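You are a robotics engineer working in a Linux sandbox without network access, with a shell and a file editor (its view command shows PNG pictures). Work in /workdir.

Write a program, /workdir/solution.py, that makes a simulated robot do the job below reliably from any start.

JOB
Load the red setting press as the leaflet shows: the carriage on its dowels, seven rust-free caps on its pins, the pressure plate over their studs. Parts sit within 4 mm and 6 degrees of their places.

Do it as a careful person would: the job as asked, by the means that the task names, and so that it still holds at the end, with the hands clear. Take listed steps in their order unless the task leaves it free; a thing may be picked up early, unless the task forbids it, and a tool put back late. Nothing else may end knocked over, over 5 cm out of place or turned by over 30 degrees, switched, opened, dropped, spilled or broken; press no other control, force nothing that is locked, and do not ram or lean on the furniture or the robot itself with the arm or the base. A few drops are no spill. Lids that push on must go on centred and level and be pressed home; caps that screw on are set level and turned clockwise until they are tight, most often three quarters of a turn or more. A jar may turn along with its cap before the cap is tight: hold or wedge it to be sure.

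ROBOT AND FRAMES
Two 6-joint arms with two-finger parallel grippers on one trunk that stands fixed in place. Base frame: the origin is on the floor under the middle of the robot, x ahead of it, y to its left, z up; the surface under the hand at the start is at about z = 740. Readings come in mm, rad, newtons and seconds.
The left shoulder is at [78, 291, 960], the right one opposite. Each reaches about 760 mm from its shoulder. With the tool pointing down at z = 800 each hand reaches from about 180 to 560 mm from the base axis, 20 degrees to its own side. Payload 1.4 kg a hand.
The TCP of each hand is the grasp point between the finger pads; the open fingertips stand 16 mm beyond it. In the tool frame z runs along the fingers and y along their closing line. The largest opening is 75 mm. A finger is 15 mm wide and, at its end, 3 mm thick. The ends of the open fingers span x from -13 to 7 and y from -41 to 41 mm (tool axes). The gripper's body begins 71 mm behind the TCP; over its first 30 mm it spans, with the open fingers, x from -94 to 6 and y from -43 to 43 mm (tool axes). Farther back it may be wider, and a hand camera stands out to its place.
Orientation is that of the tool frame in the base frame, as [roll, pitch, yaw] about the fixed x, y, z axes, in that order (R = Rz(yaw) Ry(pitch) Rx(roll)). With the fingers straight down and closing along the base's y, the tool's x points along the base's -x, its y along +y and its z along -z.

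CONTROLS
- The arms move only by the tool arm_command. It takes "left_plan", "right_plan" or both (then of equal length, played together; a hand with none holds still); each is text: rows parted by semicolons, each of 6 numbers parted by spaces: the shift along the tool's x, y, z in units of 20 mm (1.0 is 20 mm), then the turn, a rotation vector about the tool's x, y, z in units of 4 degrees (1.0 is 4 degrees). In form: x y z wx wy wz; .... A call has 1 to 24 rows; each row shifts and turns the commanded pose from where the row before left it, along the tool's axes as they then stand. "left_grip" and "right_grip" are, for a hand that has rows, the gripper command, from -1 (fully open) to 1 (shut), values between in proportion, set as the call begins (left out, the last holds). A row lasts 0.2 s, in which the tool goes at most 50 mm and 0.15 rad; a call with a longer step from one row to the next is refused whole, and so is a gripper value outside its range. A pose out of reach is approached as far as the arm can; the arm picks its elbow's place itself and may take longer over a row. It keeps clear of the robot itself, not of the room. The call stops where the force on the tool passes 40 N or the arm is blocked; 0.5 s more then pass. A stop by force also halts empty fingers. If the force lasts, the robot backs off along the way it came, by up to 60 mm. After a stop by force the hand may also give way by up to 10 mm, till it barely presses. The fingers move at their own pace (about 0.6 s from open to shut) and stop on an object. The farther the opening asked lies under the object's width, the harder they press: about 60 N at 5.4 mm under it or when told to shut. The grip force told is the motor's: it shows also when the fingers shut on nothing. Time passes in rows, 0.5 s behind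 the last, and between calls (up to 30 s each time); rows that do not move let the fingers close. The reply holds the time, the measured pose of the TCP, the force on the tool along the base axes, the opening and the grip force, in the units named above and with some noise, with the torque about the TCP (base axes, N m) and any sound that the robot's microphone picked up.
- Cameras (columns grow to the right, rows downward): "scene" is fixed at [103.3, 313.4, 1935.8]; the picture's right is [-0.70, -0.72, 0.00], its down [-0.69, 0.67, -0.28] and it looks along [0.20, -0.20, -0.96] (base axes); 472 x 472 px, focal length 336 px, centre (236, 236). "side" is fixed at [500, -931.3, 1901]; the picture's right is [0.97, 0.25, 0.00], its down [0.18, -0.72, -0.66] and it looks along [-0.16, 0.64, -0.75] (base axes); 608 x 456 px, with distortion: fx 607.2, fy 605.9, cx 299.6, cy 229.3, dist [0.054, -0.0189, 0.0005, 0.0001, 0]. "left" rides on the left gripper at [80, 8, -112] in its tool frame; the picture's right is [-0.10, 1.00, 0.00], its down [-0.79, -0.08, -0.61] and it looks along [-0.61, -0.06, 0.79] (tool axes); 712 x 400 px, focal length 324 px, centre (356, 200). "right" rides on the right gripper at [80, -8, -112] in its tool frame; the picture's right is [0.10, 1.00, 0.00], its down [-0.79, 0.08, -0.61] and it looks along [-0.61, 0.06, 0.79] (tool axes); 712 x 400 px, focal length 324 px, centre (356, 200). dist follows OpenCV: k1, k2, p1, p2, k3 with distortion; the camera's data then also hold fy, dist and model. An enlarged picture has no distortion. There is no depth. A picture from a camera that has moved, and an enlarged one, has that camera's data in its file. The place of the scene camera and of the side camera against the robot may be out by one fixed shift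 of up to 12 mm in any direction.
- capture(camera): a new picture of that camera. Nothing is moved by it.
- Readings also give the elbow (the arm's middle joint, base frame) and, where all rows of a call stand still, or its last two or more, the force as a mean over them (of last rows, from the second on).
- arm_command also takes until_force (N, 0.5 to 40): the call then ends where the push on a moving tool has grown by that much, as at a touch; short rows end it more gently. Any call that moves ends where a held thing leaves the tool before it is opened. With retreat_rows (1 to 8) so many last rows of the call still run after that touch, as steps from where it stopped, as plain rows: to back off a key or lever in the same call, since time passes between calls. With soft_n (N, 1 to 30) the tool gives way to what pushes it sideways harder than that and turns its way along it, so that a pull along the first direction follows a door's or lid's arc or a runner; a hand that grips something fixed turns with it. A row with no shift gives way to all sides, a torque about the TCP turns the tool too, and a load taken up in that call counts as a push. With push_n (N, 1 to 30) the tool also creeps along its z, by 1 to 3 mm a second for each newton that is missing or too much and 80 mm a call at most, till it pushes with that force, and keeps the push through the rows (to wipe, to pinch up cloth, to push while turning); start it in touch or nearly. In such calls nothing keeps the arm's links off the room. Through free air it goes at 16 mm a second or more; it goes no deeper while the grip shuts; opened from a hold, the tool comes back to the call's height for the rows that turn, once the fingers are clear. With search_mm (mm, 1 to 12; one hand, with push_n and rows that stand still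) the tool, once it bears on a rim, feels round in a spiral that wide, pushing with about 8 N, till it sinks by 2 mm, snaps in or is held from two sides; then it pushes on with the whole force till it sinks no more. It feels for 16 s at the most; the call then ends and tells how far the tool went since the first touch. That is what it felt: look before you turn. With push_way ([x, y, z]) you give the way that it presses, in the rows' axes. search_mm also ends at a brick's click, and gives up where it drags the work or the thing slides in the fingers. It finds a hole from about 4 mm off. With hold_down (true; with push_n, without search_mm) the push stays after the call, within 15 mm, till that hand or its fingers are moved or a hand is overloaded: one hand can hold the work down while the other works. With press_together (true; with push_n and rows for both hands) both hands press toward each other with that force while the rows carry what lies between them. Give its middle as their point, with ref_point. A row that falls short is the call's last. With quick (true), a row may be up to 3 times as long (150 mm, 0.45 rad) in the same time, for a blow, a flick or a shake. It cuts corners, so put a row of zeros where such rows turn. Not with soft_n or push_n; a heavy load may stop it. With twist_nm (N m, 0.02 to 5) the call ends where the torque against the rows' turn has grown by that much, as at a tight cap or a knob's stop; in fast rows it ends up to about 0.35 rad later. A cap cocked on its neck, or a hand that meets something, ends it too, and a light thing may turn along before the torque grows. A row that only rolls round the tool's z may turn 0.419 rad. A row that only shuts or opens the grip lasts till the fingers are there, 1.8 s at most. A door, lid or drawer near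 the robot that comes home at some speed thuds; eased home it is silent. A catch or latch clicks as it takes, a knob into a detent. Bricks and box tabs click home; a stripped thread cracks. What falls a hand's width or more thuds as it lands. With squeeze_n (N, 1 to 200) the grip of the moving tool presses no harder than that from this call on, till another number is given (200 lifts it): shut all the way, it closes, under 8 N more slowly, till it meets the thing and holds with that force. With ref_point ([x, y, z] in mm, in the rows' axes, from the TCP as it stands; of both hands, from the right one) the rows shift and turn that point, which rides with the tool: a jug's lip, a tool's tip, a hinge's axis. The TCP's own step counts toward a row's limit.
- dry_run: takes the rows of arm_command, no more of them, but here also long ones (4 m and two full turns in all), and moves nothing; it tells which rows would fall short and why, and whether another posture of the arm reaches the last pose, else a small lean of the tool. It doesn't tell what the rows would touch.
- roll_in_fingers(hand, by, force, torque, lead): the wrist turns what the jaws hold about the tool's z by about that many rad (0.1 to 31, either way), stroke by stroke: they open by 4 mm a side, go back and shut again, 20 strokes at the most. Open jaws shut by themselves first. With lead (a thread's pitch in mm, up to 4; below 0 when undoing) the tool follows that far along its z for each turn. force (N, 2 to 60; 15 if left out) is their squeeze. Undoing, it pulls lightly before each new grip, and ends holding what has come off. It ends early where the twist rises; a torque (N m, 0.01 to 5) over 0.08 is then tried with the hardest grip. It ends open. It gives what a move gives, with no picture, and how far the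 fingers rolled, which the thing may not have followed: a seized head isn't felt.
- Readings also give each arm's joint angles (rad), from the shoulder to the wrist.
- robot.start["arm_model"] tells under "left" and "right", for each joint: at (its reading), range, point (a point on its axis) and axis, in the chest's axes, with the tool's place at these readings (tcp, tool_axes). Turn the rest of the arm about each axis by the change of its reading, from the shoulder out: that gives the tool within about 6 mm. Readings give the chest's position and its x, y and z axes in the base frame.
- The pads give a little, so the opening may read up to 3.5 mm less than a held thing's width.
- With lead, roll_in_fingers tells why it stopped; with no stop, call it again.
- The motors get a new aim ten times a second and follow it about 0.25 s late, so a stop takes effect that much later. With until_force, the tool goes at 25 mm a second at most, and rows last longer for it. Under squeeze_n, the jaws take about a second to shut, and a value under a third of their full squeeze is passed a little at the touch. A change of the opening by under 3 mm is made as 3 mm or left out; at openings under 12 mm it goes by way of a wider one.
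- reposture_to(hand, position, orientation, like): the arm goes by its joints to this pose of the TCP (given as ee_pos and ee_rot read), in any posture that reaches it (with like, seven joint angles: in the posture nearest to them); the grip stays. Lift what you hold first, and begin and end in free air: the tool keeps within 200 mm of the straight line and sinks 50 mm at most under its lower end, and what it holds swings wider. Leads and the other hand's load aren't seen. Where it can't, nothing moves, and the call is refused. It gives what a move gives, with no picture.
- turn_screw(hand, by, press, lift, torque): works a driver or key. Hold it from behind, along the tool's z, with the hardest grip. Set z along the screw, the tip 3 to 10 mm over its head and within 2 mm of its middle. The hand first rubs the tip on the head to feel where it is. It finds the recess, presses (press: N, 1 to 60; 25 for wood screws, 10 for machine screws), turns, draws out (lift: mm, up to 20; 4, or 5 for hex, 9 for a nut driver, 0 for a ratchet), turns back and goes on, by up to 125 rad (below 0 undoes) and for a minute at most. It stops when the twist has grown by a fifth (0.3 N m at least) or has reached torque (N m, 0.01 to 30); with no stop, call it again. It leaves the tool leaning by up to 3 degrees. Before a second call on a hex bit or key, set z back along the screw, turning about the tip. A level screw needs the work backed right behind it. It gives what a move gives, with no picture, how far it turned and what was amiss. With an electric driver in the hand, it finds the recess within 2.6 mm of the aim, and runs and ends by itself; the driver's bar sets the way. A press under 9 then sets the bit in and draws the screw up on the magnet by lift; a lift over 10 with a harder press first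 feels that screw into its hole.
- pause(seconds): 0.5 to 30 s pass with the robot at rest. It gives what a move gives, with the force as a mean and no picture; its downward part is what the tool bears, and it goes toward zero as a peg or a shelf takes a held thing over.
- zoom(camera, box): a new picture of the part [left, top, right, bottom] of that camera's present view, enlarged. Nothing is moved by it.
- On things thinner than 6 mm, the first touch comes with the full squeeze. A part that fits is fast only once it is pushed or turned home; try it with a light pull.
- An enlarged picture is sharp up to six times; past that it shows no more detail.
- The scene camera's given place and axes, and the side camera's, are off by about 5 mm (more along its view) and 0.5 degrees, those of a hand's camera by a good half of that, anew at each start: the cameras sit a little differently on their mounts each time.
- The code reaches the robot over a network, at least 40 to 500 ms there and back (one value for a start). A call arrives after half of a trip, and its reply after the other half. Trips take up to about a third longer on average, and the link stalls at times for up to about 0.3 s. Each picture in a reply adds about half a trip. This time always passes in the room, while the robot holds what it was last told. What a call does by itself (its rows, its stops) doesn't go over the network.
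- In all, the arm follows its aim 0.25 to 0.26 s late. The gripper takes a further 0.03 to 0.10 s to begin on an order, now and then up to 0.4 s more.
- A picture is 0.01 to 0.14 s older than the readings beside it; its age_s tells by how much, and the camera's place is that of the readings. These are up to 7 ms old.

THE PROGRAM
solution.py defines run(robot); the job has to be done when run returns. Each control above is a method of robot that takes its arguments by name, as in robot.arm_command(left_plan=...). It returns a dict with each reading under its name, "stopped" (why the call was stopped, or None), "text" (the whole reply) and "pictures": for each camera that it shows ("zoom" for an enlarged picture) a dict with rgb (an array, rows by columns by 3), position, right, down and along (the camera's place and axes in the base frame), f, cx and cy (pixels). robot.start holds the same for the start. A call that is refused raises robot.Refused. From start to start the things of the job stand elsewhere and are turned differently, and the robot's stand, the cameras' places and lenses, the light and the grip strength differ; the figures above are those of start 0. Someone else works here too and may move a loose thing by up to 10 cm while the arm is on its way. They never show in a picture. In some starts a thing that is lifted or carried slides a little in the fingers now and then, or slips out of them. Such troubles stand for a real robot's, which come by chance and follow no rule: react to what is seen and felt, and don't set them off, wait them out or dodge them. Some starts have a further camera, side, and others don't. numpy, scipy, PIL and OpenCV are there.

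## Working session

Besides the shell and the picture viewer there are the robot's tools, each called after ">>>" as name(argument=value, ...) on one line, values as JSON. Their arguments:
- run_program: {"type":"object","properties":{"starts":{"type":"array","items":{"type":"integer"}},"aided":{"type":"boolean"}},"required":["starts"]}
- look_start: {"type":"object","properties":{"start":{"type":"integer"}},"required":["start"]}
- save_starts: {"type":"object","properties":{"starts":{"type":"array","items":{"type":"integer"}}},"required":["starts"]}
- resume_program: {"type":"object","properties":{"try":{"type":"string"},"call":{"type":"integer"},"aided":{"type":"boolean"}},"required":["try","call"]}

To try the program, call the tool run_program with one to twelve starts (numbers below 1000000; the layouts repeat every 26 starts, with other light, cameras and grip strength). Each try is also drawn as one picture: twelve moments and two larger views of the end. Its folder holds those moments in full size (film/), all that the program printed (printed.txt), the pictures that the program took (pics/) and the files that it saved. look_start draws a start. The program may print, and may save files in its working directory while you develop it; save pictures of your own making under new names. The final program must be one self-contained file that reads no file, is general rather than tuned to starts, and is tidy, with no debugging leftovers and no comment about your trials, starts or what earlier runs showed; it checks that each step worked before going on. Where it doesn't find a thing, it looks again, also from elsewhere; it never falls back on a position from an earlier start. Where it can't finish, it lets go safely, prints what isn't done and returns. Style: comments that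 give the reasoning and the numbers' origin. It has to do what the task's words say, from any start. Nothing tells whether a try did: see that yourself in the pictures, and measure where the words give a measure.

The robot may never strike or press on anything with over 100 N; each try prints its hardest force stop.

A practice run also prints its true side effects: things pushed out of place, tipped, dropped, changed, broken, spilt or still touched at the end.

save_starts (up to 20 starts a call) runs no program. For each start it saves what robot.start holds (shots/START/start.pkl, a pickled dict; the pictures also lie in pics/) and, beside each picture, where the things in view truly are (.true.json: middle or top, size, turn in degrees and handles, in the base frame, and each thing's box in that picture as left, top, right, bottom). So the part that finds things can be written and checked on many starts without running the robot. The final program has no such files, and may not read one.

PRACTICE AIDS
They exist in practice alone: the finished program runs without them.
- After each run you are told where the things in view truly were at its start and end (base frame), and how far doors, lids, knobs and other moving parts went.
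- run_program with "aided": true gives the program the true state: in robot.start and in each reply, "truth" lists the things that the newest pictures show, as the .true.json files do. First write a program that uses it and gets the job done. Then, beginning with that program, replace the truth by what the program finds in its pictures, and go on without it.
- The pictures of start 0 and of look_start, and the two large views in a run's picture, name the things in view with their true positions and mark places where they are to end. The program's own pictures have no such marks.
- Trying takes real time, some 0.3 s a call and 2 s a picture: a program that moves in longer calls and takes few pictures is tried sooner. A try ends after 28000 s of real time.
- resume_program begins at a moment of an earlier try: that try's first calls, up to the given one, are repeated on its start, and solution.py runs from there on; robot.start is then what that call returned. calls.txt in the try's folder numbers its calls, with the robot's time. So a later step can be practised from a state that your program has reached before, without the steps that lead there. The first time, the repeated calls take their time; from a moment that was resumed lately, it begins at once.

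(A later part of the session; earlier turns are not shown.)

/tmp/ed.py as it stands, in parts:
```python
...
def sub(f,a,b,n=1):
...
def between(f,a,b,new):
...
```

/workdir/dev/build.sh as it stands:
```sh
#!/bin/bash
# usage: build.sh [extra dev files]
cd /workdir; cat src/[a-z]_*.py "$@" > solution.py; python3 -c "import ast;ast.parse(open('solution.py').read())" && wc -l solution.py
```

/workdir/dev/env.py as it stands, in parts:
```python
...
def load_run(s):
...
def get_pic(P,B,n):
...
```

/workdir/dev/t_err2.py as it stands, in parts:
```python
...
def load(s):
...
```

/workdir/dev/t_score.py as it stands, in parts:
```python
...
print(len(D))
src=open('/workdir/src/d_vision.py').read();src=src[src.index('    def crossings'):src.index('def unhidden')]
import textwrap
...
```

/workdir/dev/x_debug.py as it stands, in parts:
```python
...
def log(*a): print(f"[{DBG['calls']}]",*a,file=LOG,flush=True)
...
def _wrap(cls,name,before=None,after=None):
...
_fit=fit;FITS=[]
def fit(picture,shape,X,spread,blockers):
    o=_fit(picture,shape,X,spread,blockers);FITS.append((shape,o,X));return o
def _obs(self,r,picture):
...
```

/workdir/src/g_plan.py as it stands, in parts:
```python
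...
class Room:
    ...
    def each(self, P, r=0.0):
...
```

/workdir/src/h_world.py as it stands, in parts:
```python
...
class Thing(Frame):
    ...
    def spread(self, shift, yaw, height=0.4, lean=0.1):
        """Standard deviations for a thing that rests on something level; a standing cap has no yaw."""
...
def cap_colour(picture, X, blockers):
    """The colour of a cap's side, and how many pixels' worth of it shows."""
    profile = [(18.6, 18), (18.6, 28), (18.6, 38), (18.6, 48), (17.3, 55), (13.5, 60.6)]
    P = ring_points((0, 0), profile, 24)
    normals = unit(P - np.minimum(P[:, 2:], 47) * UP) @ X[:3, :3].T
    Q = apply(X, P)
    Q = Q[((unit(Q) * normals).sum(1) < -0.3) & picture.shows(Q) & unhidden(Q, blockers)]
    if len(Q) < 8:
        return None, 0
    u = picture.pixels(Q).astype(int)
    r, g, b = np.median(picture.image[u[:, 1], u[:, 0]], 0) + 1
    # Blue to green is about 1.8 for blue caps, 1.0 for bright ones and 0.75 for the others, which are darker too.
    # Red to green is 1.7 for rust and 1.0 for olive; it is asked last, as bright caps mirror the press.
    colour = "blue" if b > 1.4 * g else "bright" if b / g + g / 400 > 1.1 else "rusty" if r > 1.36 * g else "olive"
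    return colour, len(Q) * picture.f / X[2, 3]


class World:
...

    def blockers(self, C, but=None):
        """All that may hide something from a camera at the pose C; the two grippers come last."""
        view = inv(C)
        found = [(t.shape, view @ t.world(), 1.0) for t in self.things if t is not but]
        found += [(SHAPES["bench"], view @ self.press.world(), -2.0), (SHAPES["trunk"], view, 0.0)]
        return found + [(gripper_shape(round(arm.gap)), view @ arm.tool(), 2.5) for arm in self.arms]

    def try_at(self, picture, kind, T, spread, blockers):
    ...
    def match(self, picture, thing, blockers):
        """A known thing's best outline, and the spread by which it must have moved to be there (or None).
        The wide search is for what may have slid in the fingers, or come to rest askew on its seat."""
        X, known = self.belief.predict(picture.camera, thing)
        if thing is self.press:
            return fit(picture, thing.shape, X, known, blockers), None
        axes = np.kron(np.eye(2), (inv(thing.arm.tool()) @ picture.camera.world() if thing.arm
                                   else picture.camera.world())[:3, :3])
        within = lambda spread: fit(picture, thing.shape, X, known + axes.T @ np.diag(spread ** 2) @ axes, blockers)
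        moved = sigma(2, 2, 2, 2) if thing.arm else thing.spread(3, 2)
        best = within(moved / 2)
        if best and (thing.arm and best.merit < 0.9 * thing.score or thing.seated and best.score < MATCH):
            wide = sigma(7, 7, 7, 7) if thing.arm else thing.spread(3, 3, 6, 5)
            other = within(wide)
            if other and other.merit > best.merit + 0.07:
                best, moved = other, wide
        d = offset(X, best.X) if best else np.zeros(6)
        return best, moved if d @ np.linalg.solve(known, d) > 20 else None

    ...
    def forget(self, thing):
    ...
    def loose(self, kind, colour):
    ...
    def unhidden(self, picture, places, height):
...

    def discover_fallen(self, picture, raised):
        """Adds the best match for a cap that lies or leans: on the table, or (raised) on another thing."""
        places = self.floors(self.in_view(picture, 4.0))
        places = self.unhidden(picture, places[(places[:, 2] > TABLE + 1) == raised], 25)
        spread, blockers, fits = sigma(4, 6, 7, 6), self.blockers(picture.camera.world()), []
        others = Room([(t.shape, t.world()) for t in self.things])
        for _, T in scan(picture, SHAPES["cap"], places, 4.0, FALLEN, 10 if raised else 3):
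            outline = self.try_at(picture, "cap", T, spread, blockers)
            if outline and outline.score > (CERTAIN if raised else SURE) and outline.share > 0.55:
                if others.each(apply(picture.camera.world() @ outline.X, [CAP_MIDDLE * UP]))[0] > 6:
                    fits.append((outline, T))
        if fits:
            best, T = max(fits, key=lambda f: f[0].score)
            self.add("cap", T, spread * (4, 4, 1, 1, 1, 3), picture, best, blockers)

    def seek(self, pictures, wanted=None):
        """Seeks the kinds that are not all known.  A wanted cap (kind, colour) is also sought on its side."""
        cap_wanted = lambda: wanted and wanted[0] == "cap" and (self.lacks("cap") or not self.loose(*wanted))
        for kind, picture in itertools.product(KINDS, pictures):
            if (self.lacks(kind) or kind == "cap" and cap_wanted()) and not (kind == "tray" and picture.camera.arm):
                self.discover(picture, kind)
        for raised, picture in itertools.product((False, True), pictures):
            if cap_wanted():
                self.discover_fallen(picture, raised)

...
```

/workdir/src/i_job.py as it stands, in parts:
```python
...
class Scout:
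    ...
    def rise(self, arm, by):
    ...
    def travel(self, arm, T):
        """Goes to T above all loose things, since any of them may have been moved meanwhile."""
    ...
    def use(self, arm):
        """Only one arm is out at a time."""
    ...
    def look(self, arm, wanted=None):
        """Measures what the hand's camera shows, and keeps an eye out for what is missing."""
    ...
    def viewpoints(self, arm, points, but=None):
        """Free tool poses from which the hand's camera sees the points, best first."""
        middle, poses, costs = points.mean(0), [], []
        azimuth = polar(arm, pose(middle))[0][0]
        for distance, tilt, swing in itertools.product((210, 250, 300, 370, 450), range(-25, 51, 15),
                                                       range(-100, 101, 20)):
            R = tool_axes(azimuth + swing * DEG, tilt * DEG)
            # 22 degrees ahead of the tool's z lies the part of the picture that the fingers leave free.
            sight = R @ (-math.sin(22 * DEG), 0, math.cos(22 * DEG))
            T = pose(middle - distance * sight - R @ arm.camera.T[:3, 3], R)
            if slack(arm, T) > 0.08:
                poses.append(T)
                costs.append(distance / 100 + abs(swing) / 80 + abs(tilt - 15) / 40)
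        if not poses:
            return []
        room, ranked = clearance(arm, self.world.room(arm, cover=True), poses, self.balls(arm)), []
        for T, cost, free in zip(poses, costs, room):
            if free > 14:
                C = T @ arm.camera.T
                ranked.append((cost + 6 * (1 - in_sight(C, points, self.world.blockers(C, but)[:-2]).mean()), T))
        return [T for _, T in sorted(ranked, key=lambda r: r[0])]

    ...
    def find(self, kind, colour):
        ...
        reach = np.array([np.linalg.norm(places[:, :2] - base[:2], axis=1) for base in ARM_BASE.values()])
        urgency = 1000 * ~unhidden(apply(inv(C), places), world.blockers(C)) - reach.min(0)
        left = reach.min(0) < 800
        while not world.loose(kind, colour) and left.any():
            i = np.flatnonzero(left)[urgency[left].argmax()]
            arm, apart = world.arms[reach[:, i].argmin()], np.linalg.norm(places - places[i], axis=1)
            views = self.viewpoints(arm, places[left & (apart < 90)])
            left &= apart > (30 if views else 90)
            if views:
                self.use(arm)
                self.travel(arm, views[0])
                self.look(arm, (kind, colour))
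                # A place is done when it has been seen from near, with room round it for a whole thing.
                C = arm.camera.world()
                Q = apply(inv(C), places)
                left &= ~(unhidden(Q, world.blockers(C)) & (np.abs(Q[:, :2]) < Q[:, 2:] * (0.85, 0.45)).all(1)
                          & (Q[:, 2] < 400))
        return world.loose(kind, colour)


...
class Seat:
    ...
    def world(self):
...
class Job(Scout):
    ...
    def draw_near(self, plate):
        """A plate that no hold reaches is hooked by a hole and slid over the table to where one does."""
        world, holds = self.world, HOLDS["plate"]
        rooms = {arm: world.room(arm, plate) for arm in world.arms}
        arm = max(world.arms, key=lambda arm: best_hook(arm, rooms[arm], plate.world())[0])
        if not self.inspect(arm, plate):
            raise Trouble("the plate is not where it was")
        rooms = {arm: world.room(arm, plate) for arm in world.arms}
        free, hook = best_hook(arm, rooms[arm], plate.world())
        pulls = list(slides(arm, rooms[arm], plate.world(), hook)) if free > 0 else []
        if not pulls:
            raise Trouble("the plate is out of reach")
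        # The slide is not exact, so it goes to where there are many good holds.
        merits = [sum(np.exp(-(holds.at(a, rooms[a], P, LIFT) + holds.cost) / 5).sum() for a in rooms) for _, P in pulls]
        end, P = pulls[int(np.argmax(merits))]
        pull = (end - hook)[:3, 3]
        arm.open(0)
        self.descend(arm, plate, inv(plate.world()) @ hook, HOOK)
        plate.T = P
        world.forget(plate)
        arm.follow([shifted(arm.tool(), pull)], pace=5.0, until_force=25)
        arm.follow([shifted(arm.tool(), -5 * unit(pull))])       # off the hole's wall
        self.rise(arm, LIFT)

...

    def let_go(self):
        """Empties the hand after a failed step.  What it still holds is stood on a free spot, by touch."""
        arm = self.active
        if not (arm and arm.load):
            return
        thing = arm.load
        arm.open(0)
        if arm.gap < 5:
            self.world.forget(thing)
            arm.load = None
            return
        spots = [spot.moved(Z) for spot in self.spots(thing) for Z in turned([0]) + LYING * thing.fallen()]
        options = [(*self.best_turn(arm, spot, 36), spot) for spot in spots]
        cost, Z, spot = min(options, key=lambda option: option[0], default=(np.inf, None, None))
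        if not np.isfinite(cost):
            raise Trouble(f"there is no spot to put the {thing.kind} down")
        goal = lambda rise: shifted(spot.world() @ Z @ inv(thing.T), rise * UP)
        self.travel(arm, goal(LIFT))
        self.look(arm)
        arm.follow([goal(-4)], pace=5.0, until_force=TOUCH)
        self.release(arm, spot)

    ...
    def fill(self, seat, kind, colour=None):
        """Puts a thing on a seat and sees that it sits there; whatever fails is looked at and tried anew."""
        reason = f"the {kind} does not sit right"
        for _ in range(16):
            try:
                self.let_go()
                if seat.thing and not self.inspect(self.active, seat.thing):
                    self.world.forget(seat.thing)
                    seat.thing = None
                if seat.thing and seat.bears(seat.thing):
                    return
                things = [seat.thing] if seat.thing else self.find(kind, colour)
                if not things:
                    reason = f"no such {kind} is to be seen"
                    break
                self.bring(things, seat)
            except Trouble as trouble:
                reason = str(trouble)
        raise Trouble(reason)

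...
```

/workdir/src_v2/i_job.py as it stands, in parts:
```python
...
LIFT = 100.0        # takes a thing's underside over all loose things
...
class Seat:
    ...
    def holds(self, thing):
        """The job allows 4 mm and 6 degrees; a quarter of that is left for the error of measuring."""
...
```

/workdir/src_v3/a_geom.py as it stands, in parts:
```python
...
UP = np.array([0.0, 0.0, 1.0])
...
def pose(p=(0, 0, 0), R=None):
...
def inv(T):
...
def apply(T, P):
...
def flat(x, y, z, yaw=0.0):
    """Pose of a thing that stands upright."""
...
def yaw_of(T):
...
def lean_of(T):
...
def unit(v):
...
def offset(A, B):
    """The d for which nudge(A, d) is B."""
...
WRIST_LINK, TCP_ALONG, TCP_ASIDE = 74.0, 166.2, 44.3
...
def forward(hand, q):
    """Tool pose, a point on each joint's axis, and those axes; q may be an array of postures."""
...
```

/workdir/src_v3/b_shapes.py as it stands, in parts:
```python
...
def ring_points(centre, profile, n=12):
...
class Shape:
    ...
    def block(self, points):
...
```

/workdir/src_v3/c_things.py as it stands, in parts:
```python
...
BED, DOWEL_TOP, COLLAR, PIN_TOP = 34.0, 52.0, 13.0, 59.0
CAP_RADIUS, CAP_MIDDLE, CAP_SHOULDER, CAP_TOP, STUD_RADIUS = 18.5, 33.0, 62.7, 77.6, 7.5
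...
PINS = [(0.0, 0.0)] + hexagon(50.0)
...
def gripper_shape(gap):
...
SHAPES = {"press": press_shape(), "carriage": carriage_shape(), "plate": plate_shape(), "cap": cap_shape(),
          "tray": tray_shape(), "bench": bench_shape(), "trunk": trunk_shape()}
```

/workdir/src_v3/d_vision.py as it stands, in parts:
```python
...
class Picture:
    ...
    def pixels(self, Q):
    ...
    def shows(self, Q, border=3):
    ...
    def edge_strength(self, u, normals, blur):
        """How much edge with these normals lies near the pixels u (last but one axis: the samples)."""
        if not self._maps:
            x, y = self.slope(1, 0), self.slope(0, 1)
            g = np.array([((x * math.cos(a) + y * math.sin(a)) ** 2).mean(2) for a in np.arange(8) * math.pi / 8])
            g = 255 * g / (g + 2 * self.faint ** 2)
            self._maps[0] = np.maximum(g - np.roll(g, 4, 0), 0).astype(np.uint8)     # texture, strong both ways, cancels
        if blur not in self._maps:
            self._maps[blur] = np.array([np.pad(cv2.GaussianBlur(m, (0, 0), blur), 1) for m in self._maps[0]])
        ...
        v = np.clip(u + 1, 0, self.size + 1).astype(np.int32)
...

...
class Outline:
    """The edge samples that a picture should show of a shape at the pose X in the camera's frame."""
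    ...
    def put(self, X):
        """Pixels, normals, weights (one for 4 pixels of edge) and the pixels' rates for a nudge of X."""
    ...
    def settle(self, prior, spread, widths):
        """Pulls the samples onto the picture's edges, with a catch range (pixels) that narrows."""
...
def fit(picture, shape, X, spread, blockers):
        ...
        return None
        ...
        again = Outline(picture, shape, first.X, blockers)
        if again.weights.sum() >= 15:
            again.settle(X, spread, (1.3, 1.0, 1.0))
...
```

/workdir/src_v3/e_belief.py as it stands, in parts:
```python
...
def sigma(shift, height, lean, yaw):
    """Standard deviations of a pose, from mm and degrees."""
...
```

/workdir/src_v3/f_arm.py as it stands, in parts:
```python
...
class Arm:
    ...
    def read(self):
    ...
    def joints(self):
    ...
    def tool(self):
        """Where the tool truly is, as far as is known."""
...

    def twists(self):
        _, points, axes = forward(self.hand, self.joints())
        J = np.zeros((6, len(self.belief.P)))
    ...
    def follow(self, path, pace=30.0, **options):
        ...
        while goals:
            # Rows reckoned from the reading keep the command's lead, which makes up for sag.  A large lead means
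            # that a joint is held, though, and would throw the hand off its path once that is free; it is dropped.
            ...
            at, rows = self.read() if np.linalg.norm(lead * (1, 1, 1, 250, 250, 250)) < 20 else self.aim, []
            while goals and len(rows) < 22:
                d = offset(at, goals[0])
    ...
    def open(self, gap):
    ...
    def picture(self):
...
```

View /tmp/a.png

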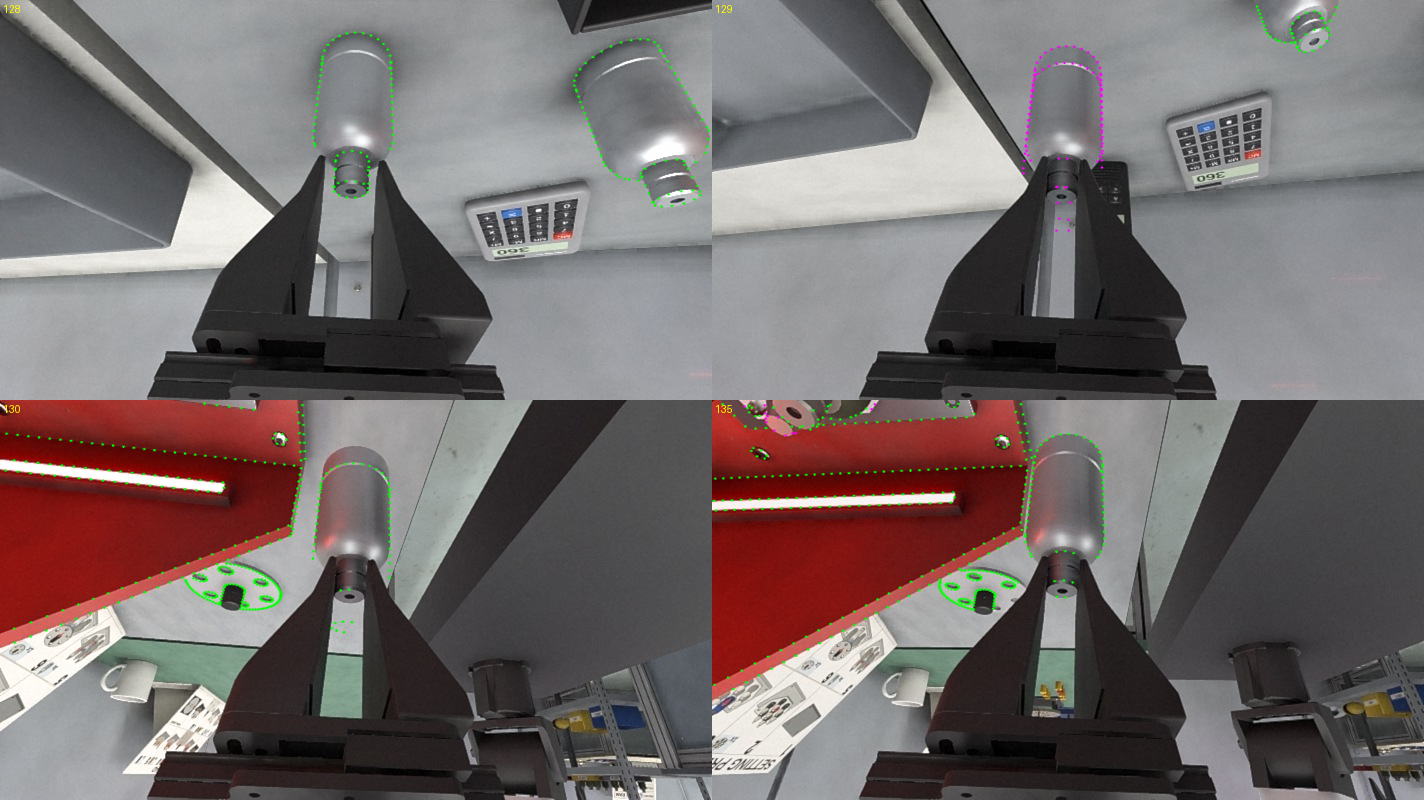

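```bash
cd /workdir; cat > dev/t_pin.py <<'E'
exec(open('/workdir/dev/env.py').read())
res={0:[],1:[]}
for s in sys.argv[1:]:
    P,B=load_run(s)
    for n,b in B.items():
        if P[n][1]=='fixed' or any(x[2] for x in b[4]): continue
        th=b[6];car=[T for k,T in th if k=='carriage']
        if not car or car[0][2,3]<770 or car[0][2,3]>778 or not any(x[0]=='carriage' for x in b[4]): continue
        if any(k=='plate' and T[2,3]>800 for k,T in th): continue
        pic=get_pic(P,B,n);view=inv(b[3])
        for i,p in enumerate(PINS):
            S=car[0]@pose((*p,COLLAR));on=[j for j,(k,T) in enumerate(th) if k=='cap' and np.linalg.norm((T-S)[:3,3])<8]
            bl=[(SHAPES[k],view@T,1.0) for j,(k,T) in enumerate(th) if j not in on]+[(gripper_shape(round(g)),view@T,2.5) for h,T,g in b[5]]
            axes=np.kron(np.eye(2),b[3][:3,:3]);out=[]
            for sp in (sigma(1,1,1,0.1),sigma(3,6,5,.1)):
                o=fit(pic,SHAPES['cap'],view@S,axes.T@np.diag(sp**2)@axes,bl);out+=[o.score,o.share] if o else [0,0]
            if out[1]>0.3: res[len(on)>0].append(out+[n,i,int(s[-3:])])
for k,r in res.items():
    r=np.array(r)
    for lo,hi in((.3,.55),(.55,1.1)):
        m=(r[:,1]>lo)&(r[:,1]<=hi);print('full' if k else 'empty',lo,m.sum(),'narrow',np.percentile(r[m,0],[0,5,50,95,100]),'wide',np.percentile(r[m,2],[0,5,50,95,100]))
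E
(python3 dev/t_pin.py 277 284 266 > /tmp/p1.txt 2>&1 & python3 dev/t_pin.py 263 274 276 > /tmp/p2.txt 2>&1; wait); cat /tmp/p1.txt /tmp/p2.txt
```

```text
empty 0.3 46 narrow [0.05 0.22 0.35 0.45 0.63] wide [0.   0.07 0.47 0.69 0.74]
empty 0.55 159 narrow [0.08 0.18 0.32 0.49 0.54] wide [0.19 0.31 0.45 0.58 0.65]
full 0.3 30 narrow [0.71 0.74 0.87 0.92 0.94] wide [0.76 0.76 0.88 0.94 0.95]
full 0.55 93 narrow [0.66 0.72 0.84 0.92 0.94] wide [0.67 0.7  0.84 0.92 0.94]
empty 0.3 53 narrow [0.12 0.18 0.36 0.5  0.64] wide [0.   0.13 0.45 0.61 0.69]
empty 0.55 153 narrow [0.11 0.23 0.34 0.5  0.58] wide [0.22 0.32 0.46 0.62 0.67]
full 0.3 25 narrow [0.8  0.81 0.86 0.91 0.93] wide [0.8  0.82 0.88 0.94 0.95]
full 0.55 83 narrow [0.67 0.76 0.85 0.89 0.93] wide [0.69 0.76 0.85 0.91 0.94]
```

```bash
cd /workdir; cat > dev/t_col.py <<'E'
exec(open('/workdir/dev/env.py').read())
def rgb(picture,X,blockers):
    profile = [(18.6, 18), (18.6, 28), (18.6, 38), (18.6, 48), (17.3, 55), (13.5, 60.6)]
    P = ring_points((0, 0), profile, 24)
    normals = unit(P - np.minimum(P[:, 2:], 47) * UP) @ X[:3, :3].T
    Q = apply(X, P)
    Q = Q[((unit(Q) * normals).sum(1) < -0.3) & picture.shows(Q) & unhidden(Q, blockers)]
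    if len(Q)<8: return None
    u = picture.pixels(Q).astype(int)
    return np.median(picture.image[u[:, 1], u[:, 0]], 0) + 1
for s in sys.argv[1:]:
    P,B=load_run(s);res={}
    for n,b in B.items():
        if n>260: break
        caps=[x for x in b[4] if x[0]=='cap' and not x[2] and not x[3] and x[1]=='bright']
        if not caps: continue
        pic=get_pic(P,B,n);view=inv(b[3])
        for x in caps:
            W=b[3]@x[4]
            bl=[(SHAPES[k],view@T,1.0) for k,T in b[6] if np.linalg.norm((T-W)[:3,3])>12]+[(gripper_shape(round(g)),view@T,2.5) for h,T,g in b[5]]
            c=rgb(pic,x[4],bl)
            if c is not None: res.setdefault('lying' if lean_of(W)>.5 else 'up',[]).append(c[1])
    print(s,{k:(len(v),np.percentile(v,[0,5,50,100]).round().tolist()) for k,v in res.items()})
E
python3 dev/t_col.py 267 277 284 266 263 274 276 281 $(ls runs | grep "^02[345]_")
```

```text
267 {'up': (120, [87.0, 92.0, 115.0, 153.0]), 'lying': (17, [34.0, 43.0, 103.0, 250.0])}
277 {'up': (26, [94.0, 97.0, 122.0, 193.0])}
284 {'up': (78, [98.0, 102.0, 128.0, 186.0])}
266 {'up': (45, [72.0, 84.0, 101.0, 129.0])}
263 {'up': (41, [84.0, 91.0, 112.0, 142.0])}
274 {'up': (35, [80.0, 87.0, 114.0, 138.0])}
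276 {'up': (59, [87.0, 94.0, 116.0, 150.0])}
281 {'up': (53, [76.0, 92.0, 113.0, 136.0])}
023_start208 {'up': (97, [90.0, 96.0, 116.0, 149.0])}
023_start210 {'up': (38, [76.0, 77.0, 132.0, 164.0])}
023_start212 {'up': (103, [89.0, 113.0, 126.0, 185.0])}
023_start216 {'up': (83, [70.0, 87.0, 112.0, 185.0])}
023_start220 {'up': (84, [68.0, 74.0, 106.0, 144.0])}
023_start228 {'up': (67, [86.0, 93.0, 107.0, 141.0])}
024_start237 {'up': (33, [87.0, 88.0, 109.0, 144.0])}
024_start240 {'up': (51, [88.0, 100.0, 120.0, 162.0])}
024_start241 {'up': (49, [84.0, 86.0, 116.0, 137.0])}
024_start248 {'up': (46, [90.0, 98.0, 109.0, 150.0])}
024_start250 {'up': (65, [66.0, 82.0, 111.0, 142.0])}
024_start252 {'up': (34, [84.0, 87.0, 105.0, 145.0])}
024_start255 {'up': (35, [100.0, 103.0, 130.0, 165.0])}
024_start257 {'up': (48, [90.0, 108.0, 137.0, 190.0])}
025_start159 {'up': (59, [96.0, 106.0, 121.0, 156.0])}
025_start250 {'up': (77, [66.0, 89.0, 111.0, 141.0])}
```

```bash
cd /workdir; cp -r src src_v4; python3 - <<'E'
exec(open('/workdir/dev/ed.py').read())
# vision: seeded fit
between('d_vision.py','def fit(picture','        if again.weights.sum() >= 15:','''def fit(picture, shape, X, spread, blockers, hints=()):
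    """The best Outline near the pose X, which is known to the covariance spread; None if too little shows.
    Hints are poses that are tried besides those that the search finds."""
    first = Outline(picture, shape, X, blockers)
    if first.weights.sum() < 15:
        return None
    guesses, step = first.guesses(spread)
    starts, best = list(hints), None
    for guess in guesses:
        first.put(guess)
        starts.append(first.settle(X, spread, [w for w in (7, 5, 3.5, 2.5, 1.7) if w <= step]).X)
    for start in starts:
        again = Outline(picture, shape, start, blockers)
''')
sub('d_vision.py','''            self._maps[0] = np.maximum(g - np.roll(g, 4, 0), 0).astype(np.uint8)     # texture, strong both ways, cancels''',
'''            self._maps[0] = np.maximum(g - np.roll(g, 4, 0), 0).astype(np.uint8)   # texture, strong both ways, cancels''')
sub('h_world.py','''        within = lambda spread: fit(picture, thing.shape, X, known + axes.T @ np.diag(spread ** 2) @ axes, blockers)
        moved = sigma(2, 2, 2, 2) if thing.arm else thing.spread(3, 2)
        best = within(moved / 2)
''','''        widened = lambda spread: known + axes.T @ np.diag(spread ** 2) @ axes
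        moved = sigma(2, 2, 2, 2) if thing.arm else thing.spread(3, 2)
        best = fit(picture, thing.shape, X, widened(moved / 2), blockers)
''')
sub('h_world.py','other = within(wide)','other = fit(picture, thing.shape, X, widened(wide), blockers, [best.X])')
# arms hide things
sub('h_world.py','''    def blockers(self, C, but=None):
        """All that may hide something from a camera at the pose C; the two grippers come last."""''','''    def blockers(self, C, but=None, arms=True):
        """All that may hide something from a camera at the pose C."""''')
sub('h_world.py','''        return found + [(gripper_shape(round(arm.gap)), view @ arm.tool(), 2.5) for arm in self.arms]
''','''        for arm in self.arms if arms else ():
            found += [(gripper_shape(round(arm.gap)), view @ arm.tool(), 2.5), (arm.links(), view, 0.0)]
        return found
''')
sub('i_job.py','self.world.blockers(C, but)[:-2]','self.world.blockers(C, but, False)')
sub('f_arm.py','''    def twists(self):
        _, points, axes''','''    def links(self):
        """The arm as a shape in the base frame: bars 100 mm thick from the board to the gripper's housing."""
        T, points, _ = forward(self.hand, self.joints())
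        chain = [points[0] - 50 * UP, *points[1:5], apply(T, (-TCP_ASIDE, 0, -125))]
        shape, ball = Shape(1), ring_points((0, 0), [(25, -43), (50, 0), (25, 43)], 6)
        for a, b in zip(chain, chain[1:]):
            shape.block(np.vstack([a + ball, b + ball]))
        return shape

    def twists(self):
        _, points, axes''')
# sag
between('f_arm.py','            # Rows reckoned from the reading','            while goals and len(rows)','''            # Rows reckoned from the reading keep the command's lead, which makes up for sag.  A lead of over 20 mm
            # (40 if it is upward, as under a load) means that a joint is held, though, and would throw the hand off
            # its path once that is free; it is dropped.
            lead = offset(self.read(), self.aim)
            sag = np.linalg.norm(lead * (1, 1, 1, 250, 250, 250)) < 20 + np.clip(lead[2], 0, 20)
            at, rows = self.read() if sag else self.aim, []
''')
# colours of fallen caps
sub('h_world.py','''    r, g, b = np.median(picture.image[u[:, 1], u[:, 0]], 0) + 1
''','''    r, g, b = np.median(picture.image[u[:, 1], u[:, 0]], 0) + 1
    if g < 55 and 0.95 < b / g < 1.4:
        return None, 0        # that is the black tray; a bright cap has 65 or more even in the shade
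''')
sub('h_world.py','''    def discover_fallen(self, picture, raised):
        """Adds the best match for a cap that lies''','''    def discover_fallen(self, picture, colour, raised):
        """Adds the best match for such a cap that lies''')
sub('h_world.py','''                if others.each(apply(picture.camera.world() @ outline.X, [CAP_MIDDLE * UP]))[0] > 6:
''','''                apart = others.each(apply(picture.camera.world() @ outline.X, [CAP_MIDDLE * UP]))[0] > 6
                if apart and cap_colour(picture, outline.X, blockers)[0] == colour:
''')
sub('h_world.py','self.discover_fallen(picture, raised)','self.discover_fallen(picture, wanted[1], raised)')
# search goes on past a view that cannot be reached
between('i_job.py','''            if views:
                self.use(arm)''','''        return world.loose(kind, colour)''','''            for T in views[:1]:
                with contextlib.suppress(Trouble):        # with no way to this view, a neighbour's will do
                    self.use(arm)
                    self.travel(arm, T)
                    self.look(arm, (kind, colour))
                    # A place is done when it has been seen from near, with room round it for a whole thing.
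                    C = arm.camera.world()
                    Q = apply(inv(C), places)
                    left &= ~(unhidden(Q, world.blockers(C)) & (np.abs(Q[:, :2]) < Q[:, 2:] * (0.85, 0.45)).all(1)
                              & (Q[:, 2] < 400))
''')
# landing on the seat
between('i_job.py','    def let_go(self):','        spots = [spot.moved(Z)','''    def let_go(self, seat=None):
        """Empties the hand after a failed step.  What it still holds is stood on a free spot, by touch."""
        arm = self.active
        if not (arm and arm.load):
            return
        thing, T = arm.load, arm.load.world()
        arm.open(0)
        if arm.gap < 5:
            arm.load = None
            if seat and np.linalg.norm((T - seat.world())[:2, 3]) < 12:
                # Lost right over its seat, it has most likely dropped onto it; that is looked at first.
                thing.put(flat(*seat.world()[:3, 3], yaw_of(T)), thing.spread(2, 2, 2, 2))
                seat.thing, thing.seated = thing, True
            else:
                self.world.forget(thing)
            return
''')
sub('i_job.py','''                self.let_go()
                if seat.thing''','''                self.let_go(seat)
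                if seat.thing''')
sub('i_job.py','''        merits = [sum(np.exp(-(holds.at(a, rooms[a], P, LIFT) + holds.cost) / 5).sum() for a in rooms) for _, P in pulls]''','''        merits = [sum(np.exp(-(holds.at(a, rooms[a], P) + holds.cost) / 5).sum() for a in rooms) for _, P in pulls]''')
E
sed -i 's/^def fit(picture,shape,X,spread,blockers):/def fit(picture,shape,X,spread,blockers,hints=()):/; s/o=_fit(picture,shape,X,spread,blockers);/o=_fit(picture,shape,X,spread,blockers,hints);/' dev/x_debug.py
awk 'length>120{print FILENAME": "FNR": "length}' src/*.py; dev/build.sh dev/x_debug.py; cat dev/x_drop.py; ls runs/026_start267 | head -30; sed -n 180,184p runs/026_start267/calls.txt | cut -c1-200
```

```text
1952 solution.py

# ---- forced test: the first two caps are dropped askew
DROPS=[2];_chk=Job.check_load
def _drop(s,a):
    t=a.load
    if t.kind=='cap' and DROPS[0] and not t.fallen() and not getattr(t,'dropped',0) and not DBG.get('cool'):
        DROPS[0]-=1;t.dropped=1;DBG['cool']=1;rng=np.random.default_rng(int(abs(a.read()[0,3])*10))
        for _ in range(30):
            ang=rng.uniform(0,6.3);T=nudge(a.tool(),np.r_[0,0,-rng.uniform(20,50),.45*np.cos(ang),.45*np.sin(ang),0])
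            if slack(a,T)>.05 and clearance(a,s.world.room(a),[T],s.balls(a))[0]>8: break
        else: return _chk(s,a)
        log('FORCED DROP');a.go(T,3);a.open(40);a.open(0);s.rise(a,40)
    return _chk(s,a)
Job.check_load=_drop
_wrap(Job,'release',None,lambda s,r,a,seat: seat.depth and DBG.update(cool=0))
ba.pkl
calls.txt
film
film.png
log.txt
pics
pics.pkl
printed.txt
solution.py
state1023.pkl
state1090.pkl
state111.pkl
state1154.pkl
state1219.pkl
state1288.pkl
state182.pkl
state285.pkl
state31.pkl
state366.pkl
state441.pkl
state514.pkl
state589.pkl
state61.pkl
state662.pkl
state734.pkl
state75.pkl
state807.pkl
state881.pkl
state952.pkl
180 403.0 s arm_command
181 403.3 s capture
182 406.4 s arm_command
183 408.2 s arm_command
184 411.9 s arm_command
```

```bash
cd /workdir; cat > dev/x_land.py <<'E'

# ---- test: the program's own fingers open a little above the seat (carriage, two caps, plate)
LAND={'carriage':1,'cap':2,'plate':1};_chk=Job.check_load
def _land(s,a):
    t=a.load;seat=DBG.get('seat')
    if seat and seat.depth and LAND[t.kind] and not getattr(t,'dropped',0):
        d=(t.world()-seat.world())[:3,3]
        if np.linalg.norm(d[:2])<4 and d[2]<(56 if t.kind=='cap' and LAND['cap']==1 else 27):
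            LAND[t.kind]-=1;t.dropped=1;log('TEST DROP',d);a.open(a.holds.opening);s.rise(a,50);a.open(0)
    return _chk(s,a)
Job.check_load=_land
_wrap(Job,'set_down',lambda s,a,seat:DBG.update(seat=seat))
E
dev/build.sh dev/x_debug.py dev/x_land.py
```

```text
1964 solution.py
```

>>> run_program(starts=[293,286,290,297], aided=true)

```text
start 293: the program ran to its end; ended at 676 s after 353 calls; force stops 0; side effects: none; picture: runs/027_start293/film.png
truly, at the start (base frame, mm): setting carriage middle [573.0, 22.0, 769.0], turned -88.0 degrees; blue datum cap middle [394.0, -543.0, 779.0], turned 45.0 degrees; olive trial cap middle [336.0, -614.0, 779.0], turned 133.0 degrees; bright trial cap middle [253.0, -403.0, 779.0], turned -117.0 degrees; olive trial cap middle [104.0, -588.0, 779.0], turned 28.0 degrees; bright trial cap middle [296.0, -225.0, 779.0], turned 82.0 degrees; olive trial cap middle [58.0, -513.0, 779.0], turned 97.0 degrees; bright trial cap middle [404.0, -635.0, 779.0], turned -7.0 degrees; pressure plate middle [692.0, -175.0, 758.0], turned -23.0 degrees; corroded trial cap middle [208.0, -440.0, 785.0], turned -135.0 degrees; trial tray middle [208.0, -485.0, 755.0], turned -135.0 degrees
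truly, at the end (base frame, mm): setting carriage middle [414.0, -300.0, 803.0], turned -135.0 degrees; blue datum cap middle [413.0, -301.0, 826.0], turned -60.0 degrees; olive trial cap middle [463.0, -313.0, 826.0], turned 150.0 degrees; bright trial cap middle [366.0, -289.0, 826.0], turned 99.0 degrees; olive trial cap middle [378.0, -335.0, 826.0], turned -7.0 degrees; bright trial cap middle [448.0, -265.0, 826.0], turned 147.0 degrees; olive trial cap middle [400.0, -253.0, 826.0], turned 82.0 degrees; bright trial cap middle [426.0, -348.0, 826.0], turned 8.0 degrees; pressure plate middle [413.0, -301.0, 867.0], turned -75.0 degrees; corroded trial cap middle [208.0, -440.0, 785.0], turned -135.0 degrees; trial tray middle [208.0, -485.0, 755.0], turned -135.0 degrees; laundry crate middle [-103.0, -810.0, 775.0], turned -135.0 degrees
The press is loaded.
MB 359 real 651 cpu 299

start 286: the program ran to its end; ended at 808 s after 394 calls; force stops 0; side effects: none; picture: runs/027_start286/film.png
truly, at the start (base frame, mm): setting carriage middle [296.0, 318.0, 769.0], turned -109.0 degrees; blue datum cap middle [350.0, -358.0, 779.0], turned -175.0 degrees; olive trial cap middle [370.0, -148.0, 779.0], turned 72.0 degrees; bright trial cap middle [221.0, -303.0, 779.0], turned 175.0 degrees; olive trial cap middle [271.0, -67.0, 779.0], turned 29.0 degrees; bright trial cap middle [578.0, -237.0, 779.0], turned 65.0 degrees; olive trial cap middle [262.0, -403.0, 779.0], turned -65.0 degrees; bright trial cap middle [247.0, -148.0, 779.0], turned -43.0 degrees; pressure plate middle [501.0, 421.0, 758.0], turned 63.0 degrees; corroded trial cap middle [358.0, -213.0, 785.0], turned -90.0 degrees; trial tray middle [390.0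, -245.0, 755.0], turned -90.0 degrees
truly, at the end (base frame, mm): setting carriage middle [405.0, 29.0, 803.0], turned -90.0 degrees; blue datum cap middle [403.0, 29.0, 826.0], turned -38.0 degrees; olive trial cap middle [360.0, 55.0, 826.0], turned -4.0 degrees; bright trial cap middle [362.0, 5.0, 826.0], turned -75.0 degrees; olive trial cap middle [447.0, 54.0, 826.0], turned 68.0 degrees; bright trial cap middle [447.0, 4.0, 826.0], turned 93.0 degrees; olive trial cap middle [403.0, -21.0, 826.0], turned -84.0 degrees; bright trial cap middle [405.0, 79.0, 826.0], turned 6.0 degrees; pressure plate middle [405.0, 30.0, 867.0], turned 30.0 degrees
The press is loaded.
MB 383 real 594 cpu 206

start 290: the program ran to its end; ended at 587 s after 302 calls; force stops 0; side effects: none; picture: runs/027_start290/film.png
truly, at the start (base frame, mm): setting carriage middle [383.0, 650.0, 769.0], turned 109.0 degrees; blue datum cap middle [410.0, -29.0, 785.0], turned -132.0 degrees; olive trial cap middle [289.0, 129.0, 779.0], turned -91.0 degrees; bright trial cap middle [294.0, 185.0, 779.0], turned 2.0 degrees; olive trial cap middle [659.0, 64.0, 779.0], turned -117.0 degrees; bright trial cap middle [314.0, -125.0, 779.0], turned 177.0 degrees; olive trial cap middle [631.0, -55.0, 779.0], turned 33.0 degrees; bright trial cap middle [427.0, -158.0, 779.0], turned -114.0 degrees; pressure plate middle [571.0, 607.0, 758.0], turned -90.0 degrees; laundry crate middle [450.0, -445.0, 775.0], turned -90.0 degrees; trial tray middle [440.0, 5.0, 755.0], turned -90.0 degrees; corroded trial cap middle [408.0, 36.0, 785.0], turned -90.0 degrees
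truly, at the end (base frame, mm): setting carriage middle [455.0, 280.0, 803.0], turned -90.0 degrees; blue datum cap middle [455.0, 281.0, 826.0], turned -92.0 degrees; olive trial cap middle [499.0, 304.0, 826.0], turned 30.0 degrees; bright trial cap middle [455.0, 329.0, 826.0], turned -57.0 degrees; olive trial cap middle [411.0, 304.0, 826.0], turned -67.0 degrees; bright trial cap middle [497.0, 255.0, 826.0], turned -133.0 degrees; olive trial cap middle [454.0, 230.0, 826.0], turned 115.0 degrees; bright trial cap middle [412.0, 253.0, 826.0], turned -125.0 degrees; pressure plate middle [455.0, 280.0, 867.0], turned -90.0 degrees
The press is loaded.
MB 343 real 397 cpu 102

start 297: the program ran to its end; ended at 1612 s after 671 calls; force stops 0; side effects: none; picture: runs/027_start297/film.png
truly, at the start (base frame, mm): setting carriage middle [381.0, 331.0, 769.0], turned -96.0 degrees; blue datum cap middle [468.0, -210.0, 779.0], turned -134.0 degrees; olive trial cap middle [656.0, -300.0, 779.0], turned 141.0 degrees; bright trial cap middle [376.0, -436.0, 779.0], turned 113.0 degrees; olive trial cap middle [266.0, -205.0, 779.0], turned 14.0 degrees; bright trial cap middle [259.0, -53.0, 779.0], turned 99.0 degrees; olive trial cap middle [260.0, -140.0, 779.0], turned -154.0 degrees; bright trial cap middle [604.0, -202.0, 779.0], turned -96.0 degrees; pressure plate middle [567.0, 326.0, 758.0], turned 91.0 degrees; corroded trial cap middle [403.0, -267.0, 785.0], turned -90.0 degrees; trial tray middle [434.0, -298.0, 755.0], turned -90.0 degrees
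truly, at the end (base frame, mm): setting carriage middle [454.0, -19.0, 803.0], turned -90.0 degrees; blue datum cap middle [455.0, -21.0, 826.0], turned 155.0 degrees; olive trial cap middle [411.0, 4.0, 826.0], turned 150.0 degrees; bright trial cap middle [376.0, -422.0, 758.0], turned 52.0 degrees; olive trial cap middle [453.0, -69.0, 826.0], turned 23.0 degrees; bright trial cap middle [498.0, -43.0, 826.0], turned 16.0 degrees; olive trial cap middle [497.0, 5.0, 826.0], turned -122.0 degrees; bright trial cap middle [454.0, 31.0, 826.0], turned -146.0 degrees; pressure plate middle [567.0, 326.0, 758.0], turned 91.0 degrees
Stopped: the cap is not where it was. Not in place: the bright cap of pin 4, the pressure plate.
MB 330 real 1723 cpu 1109
```

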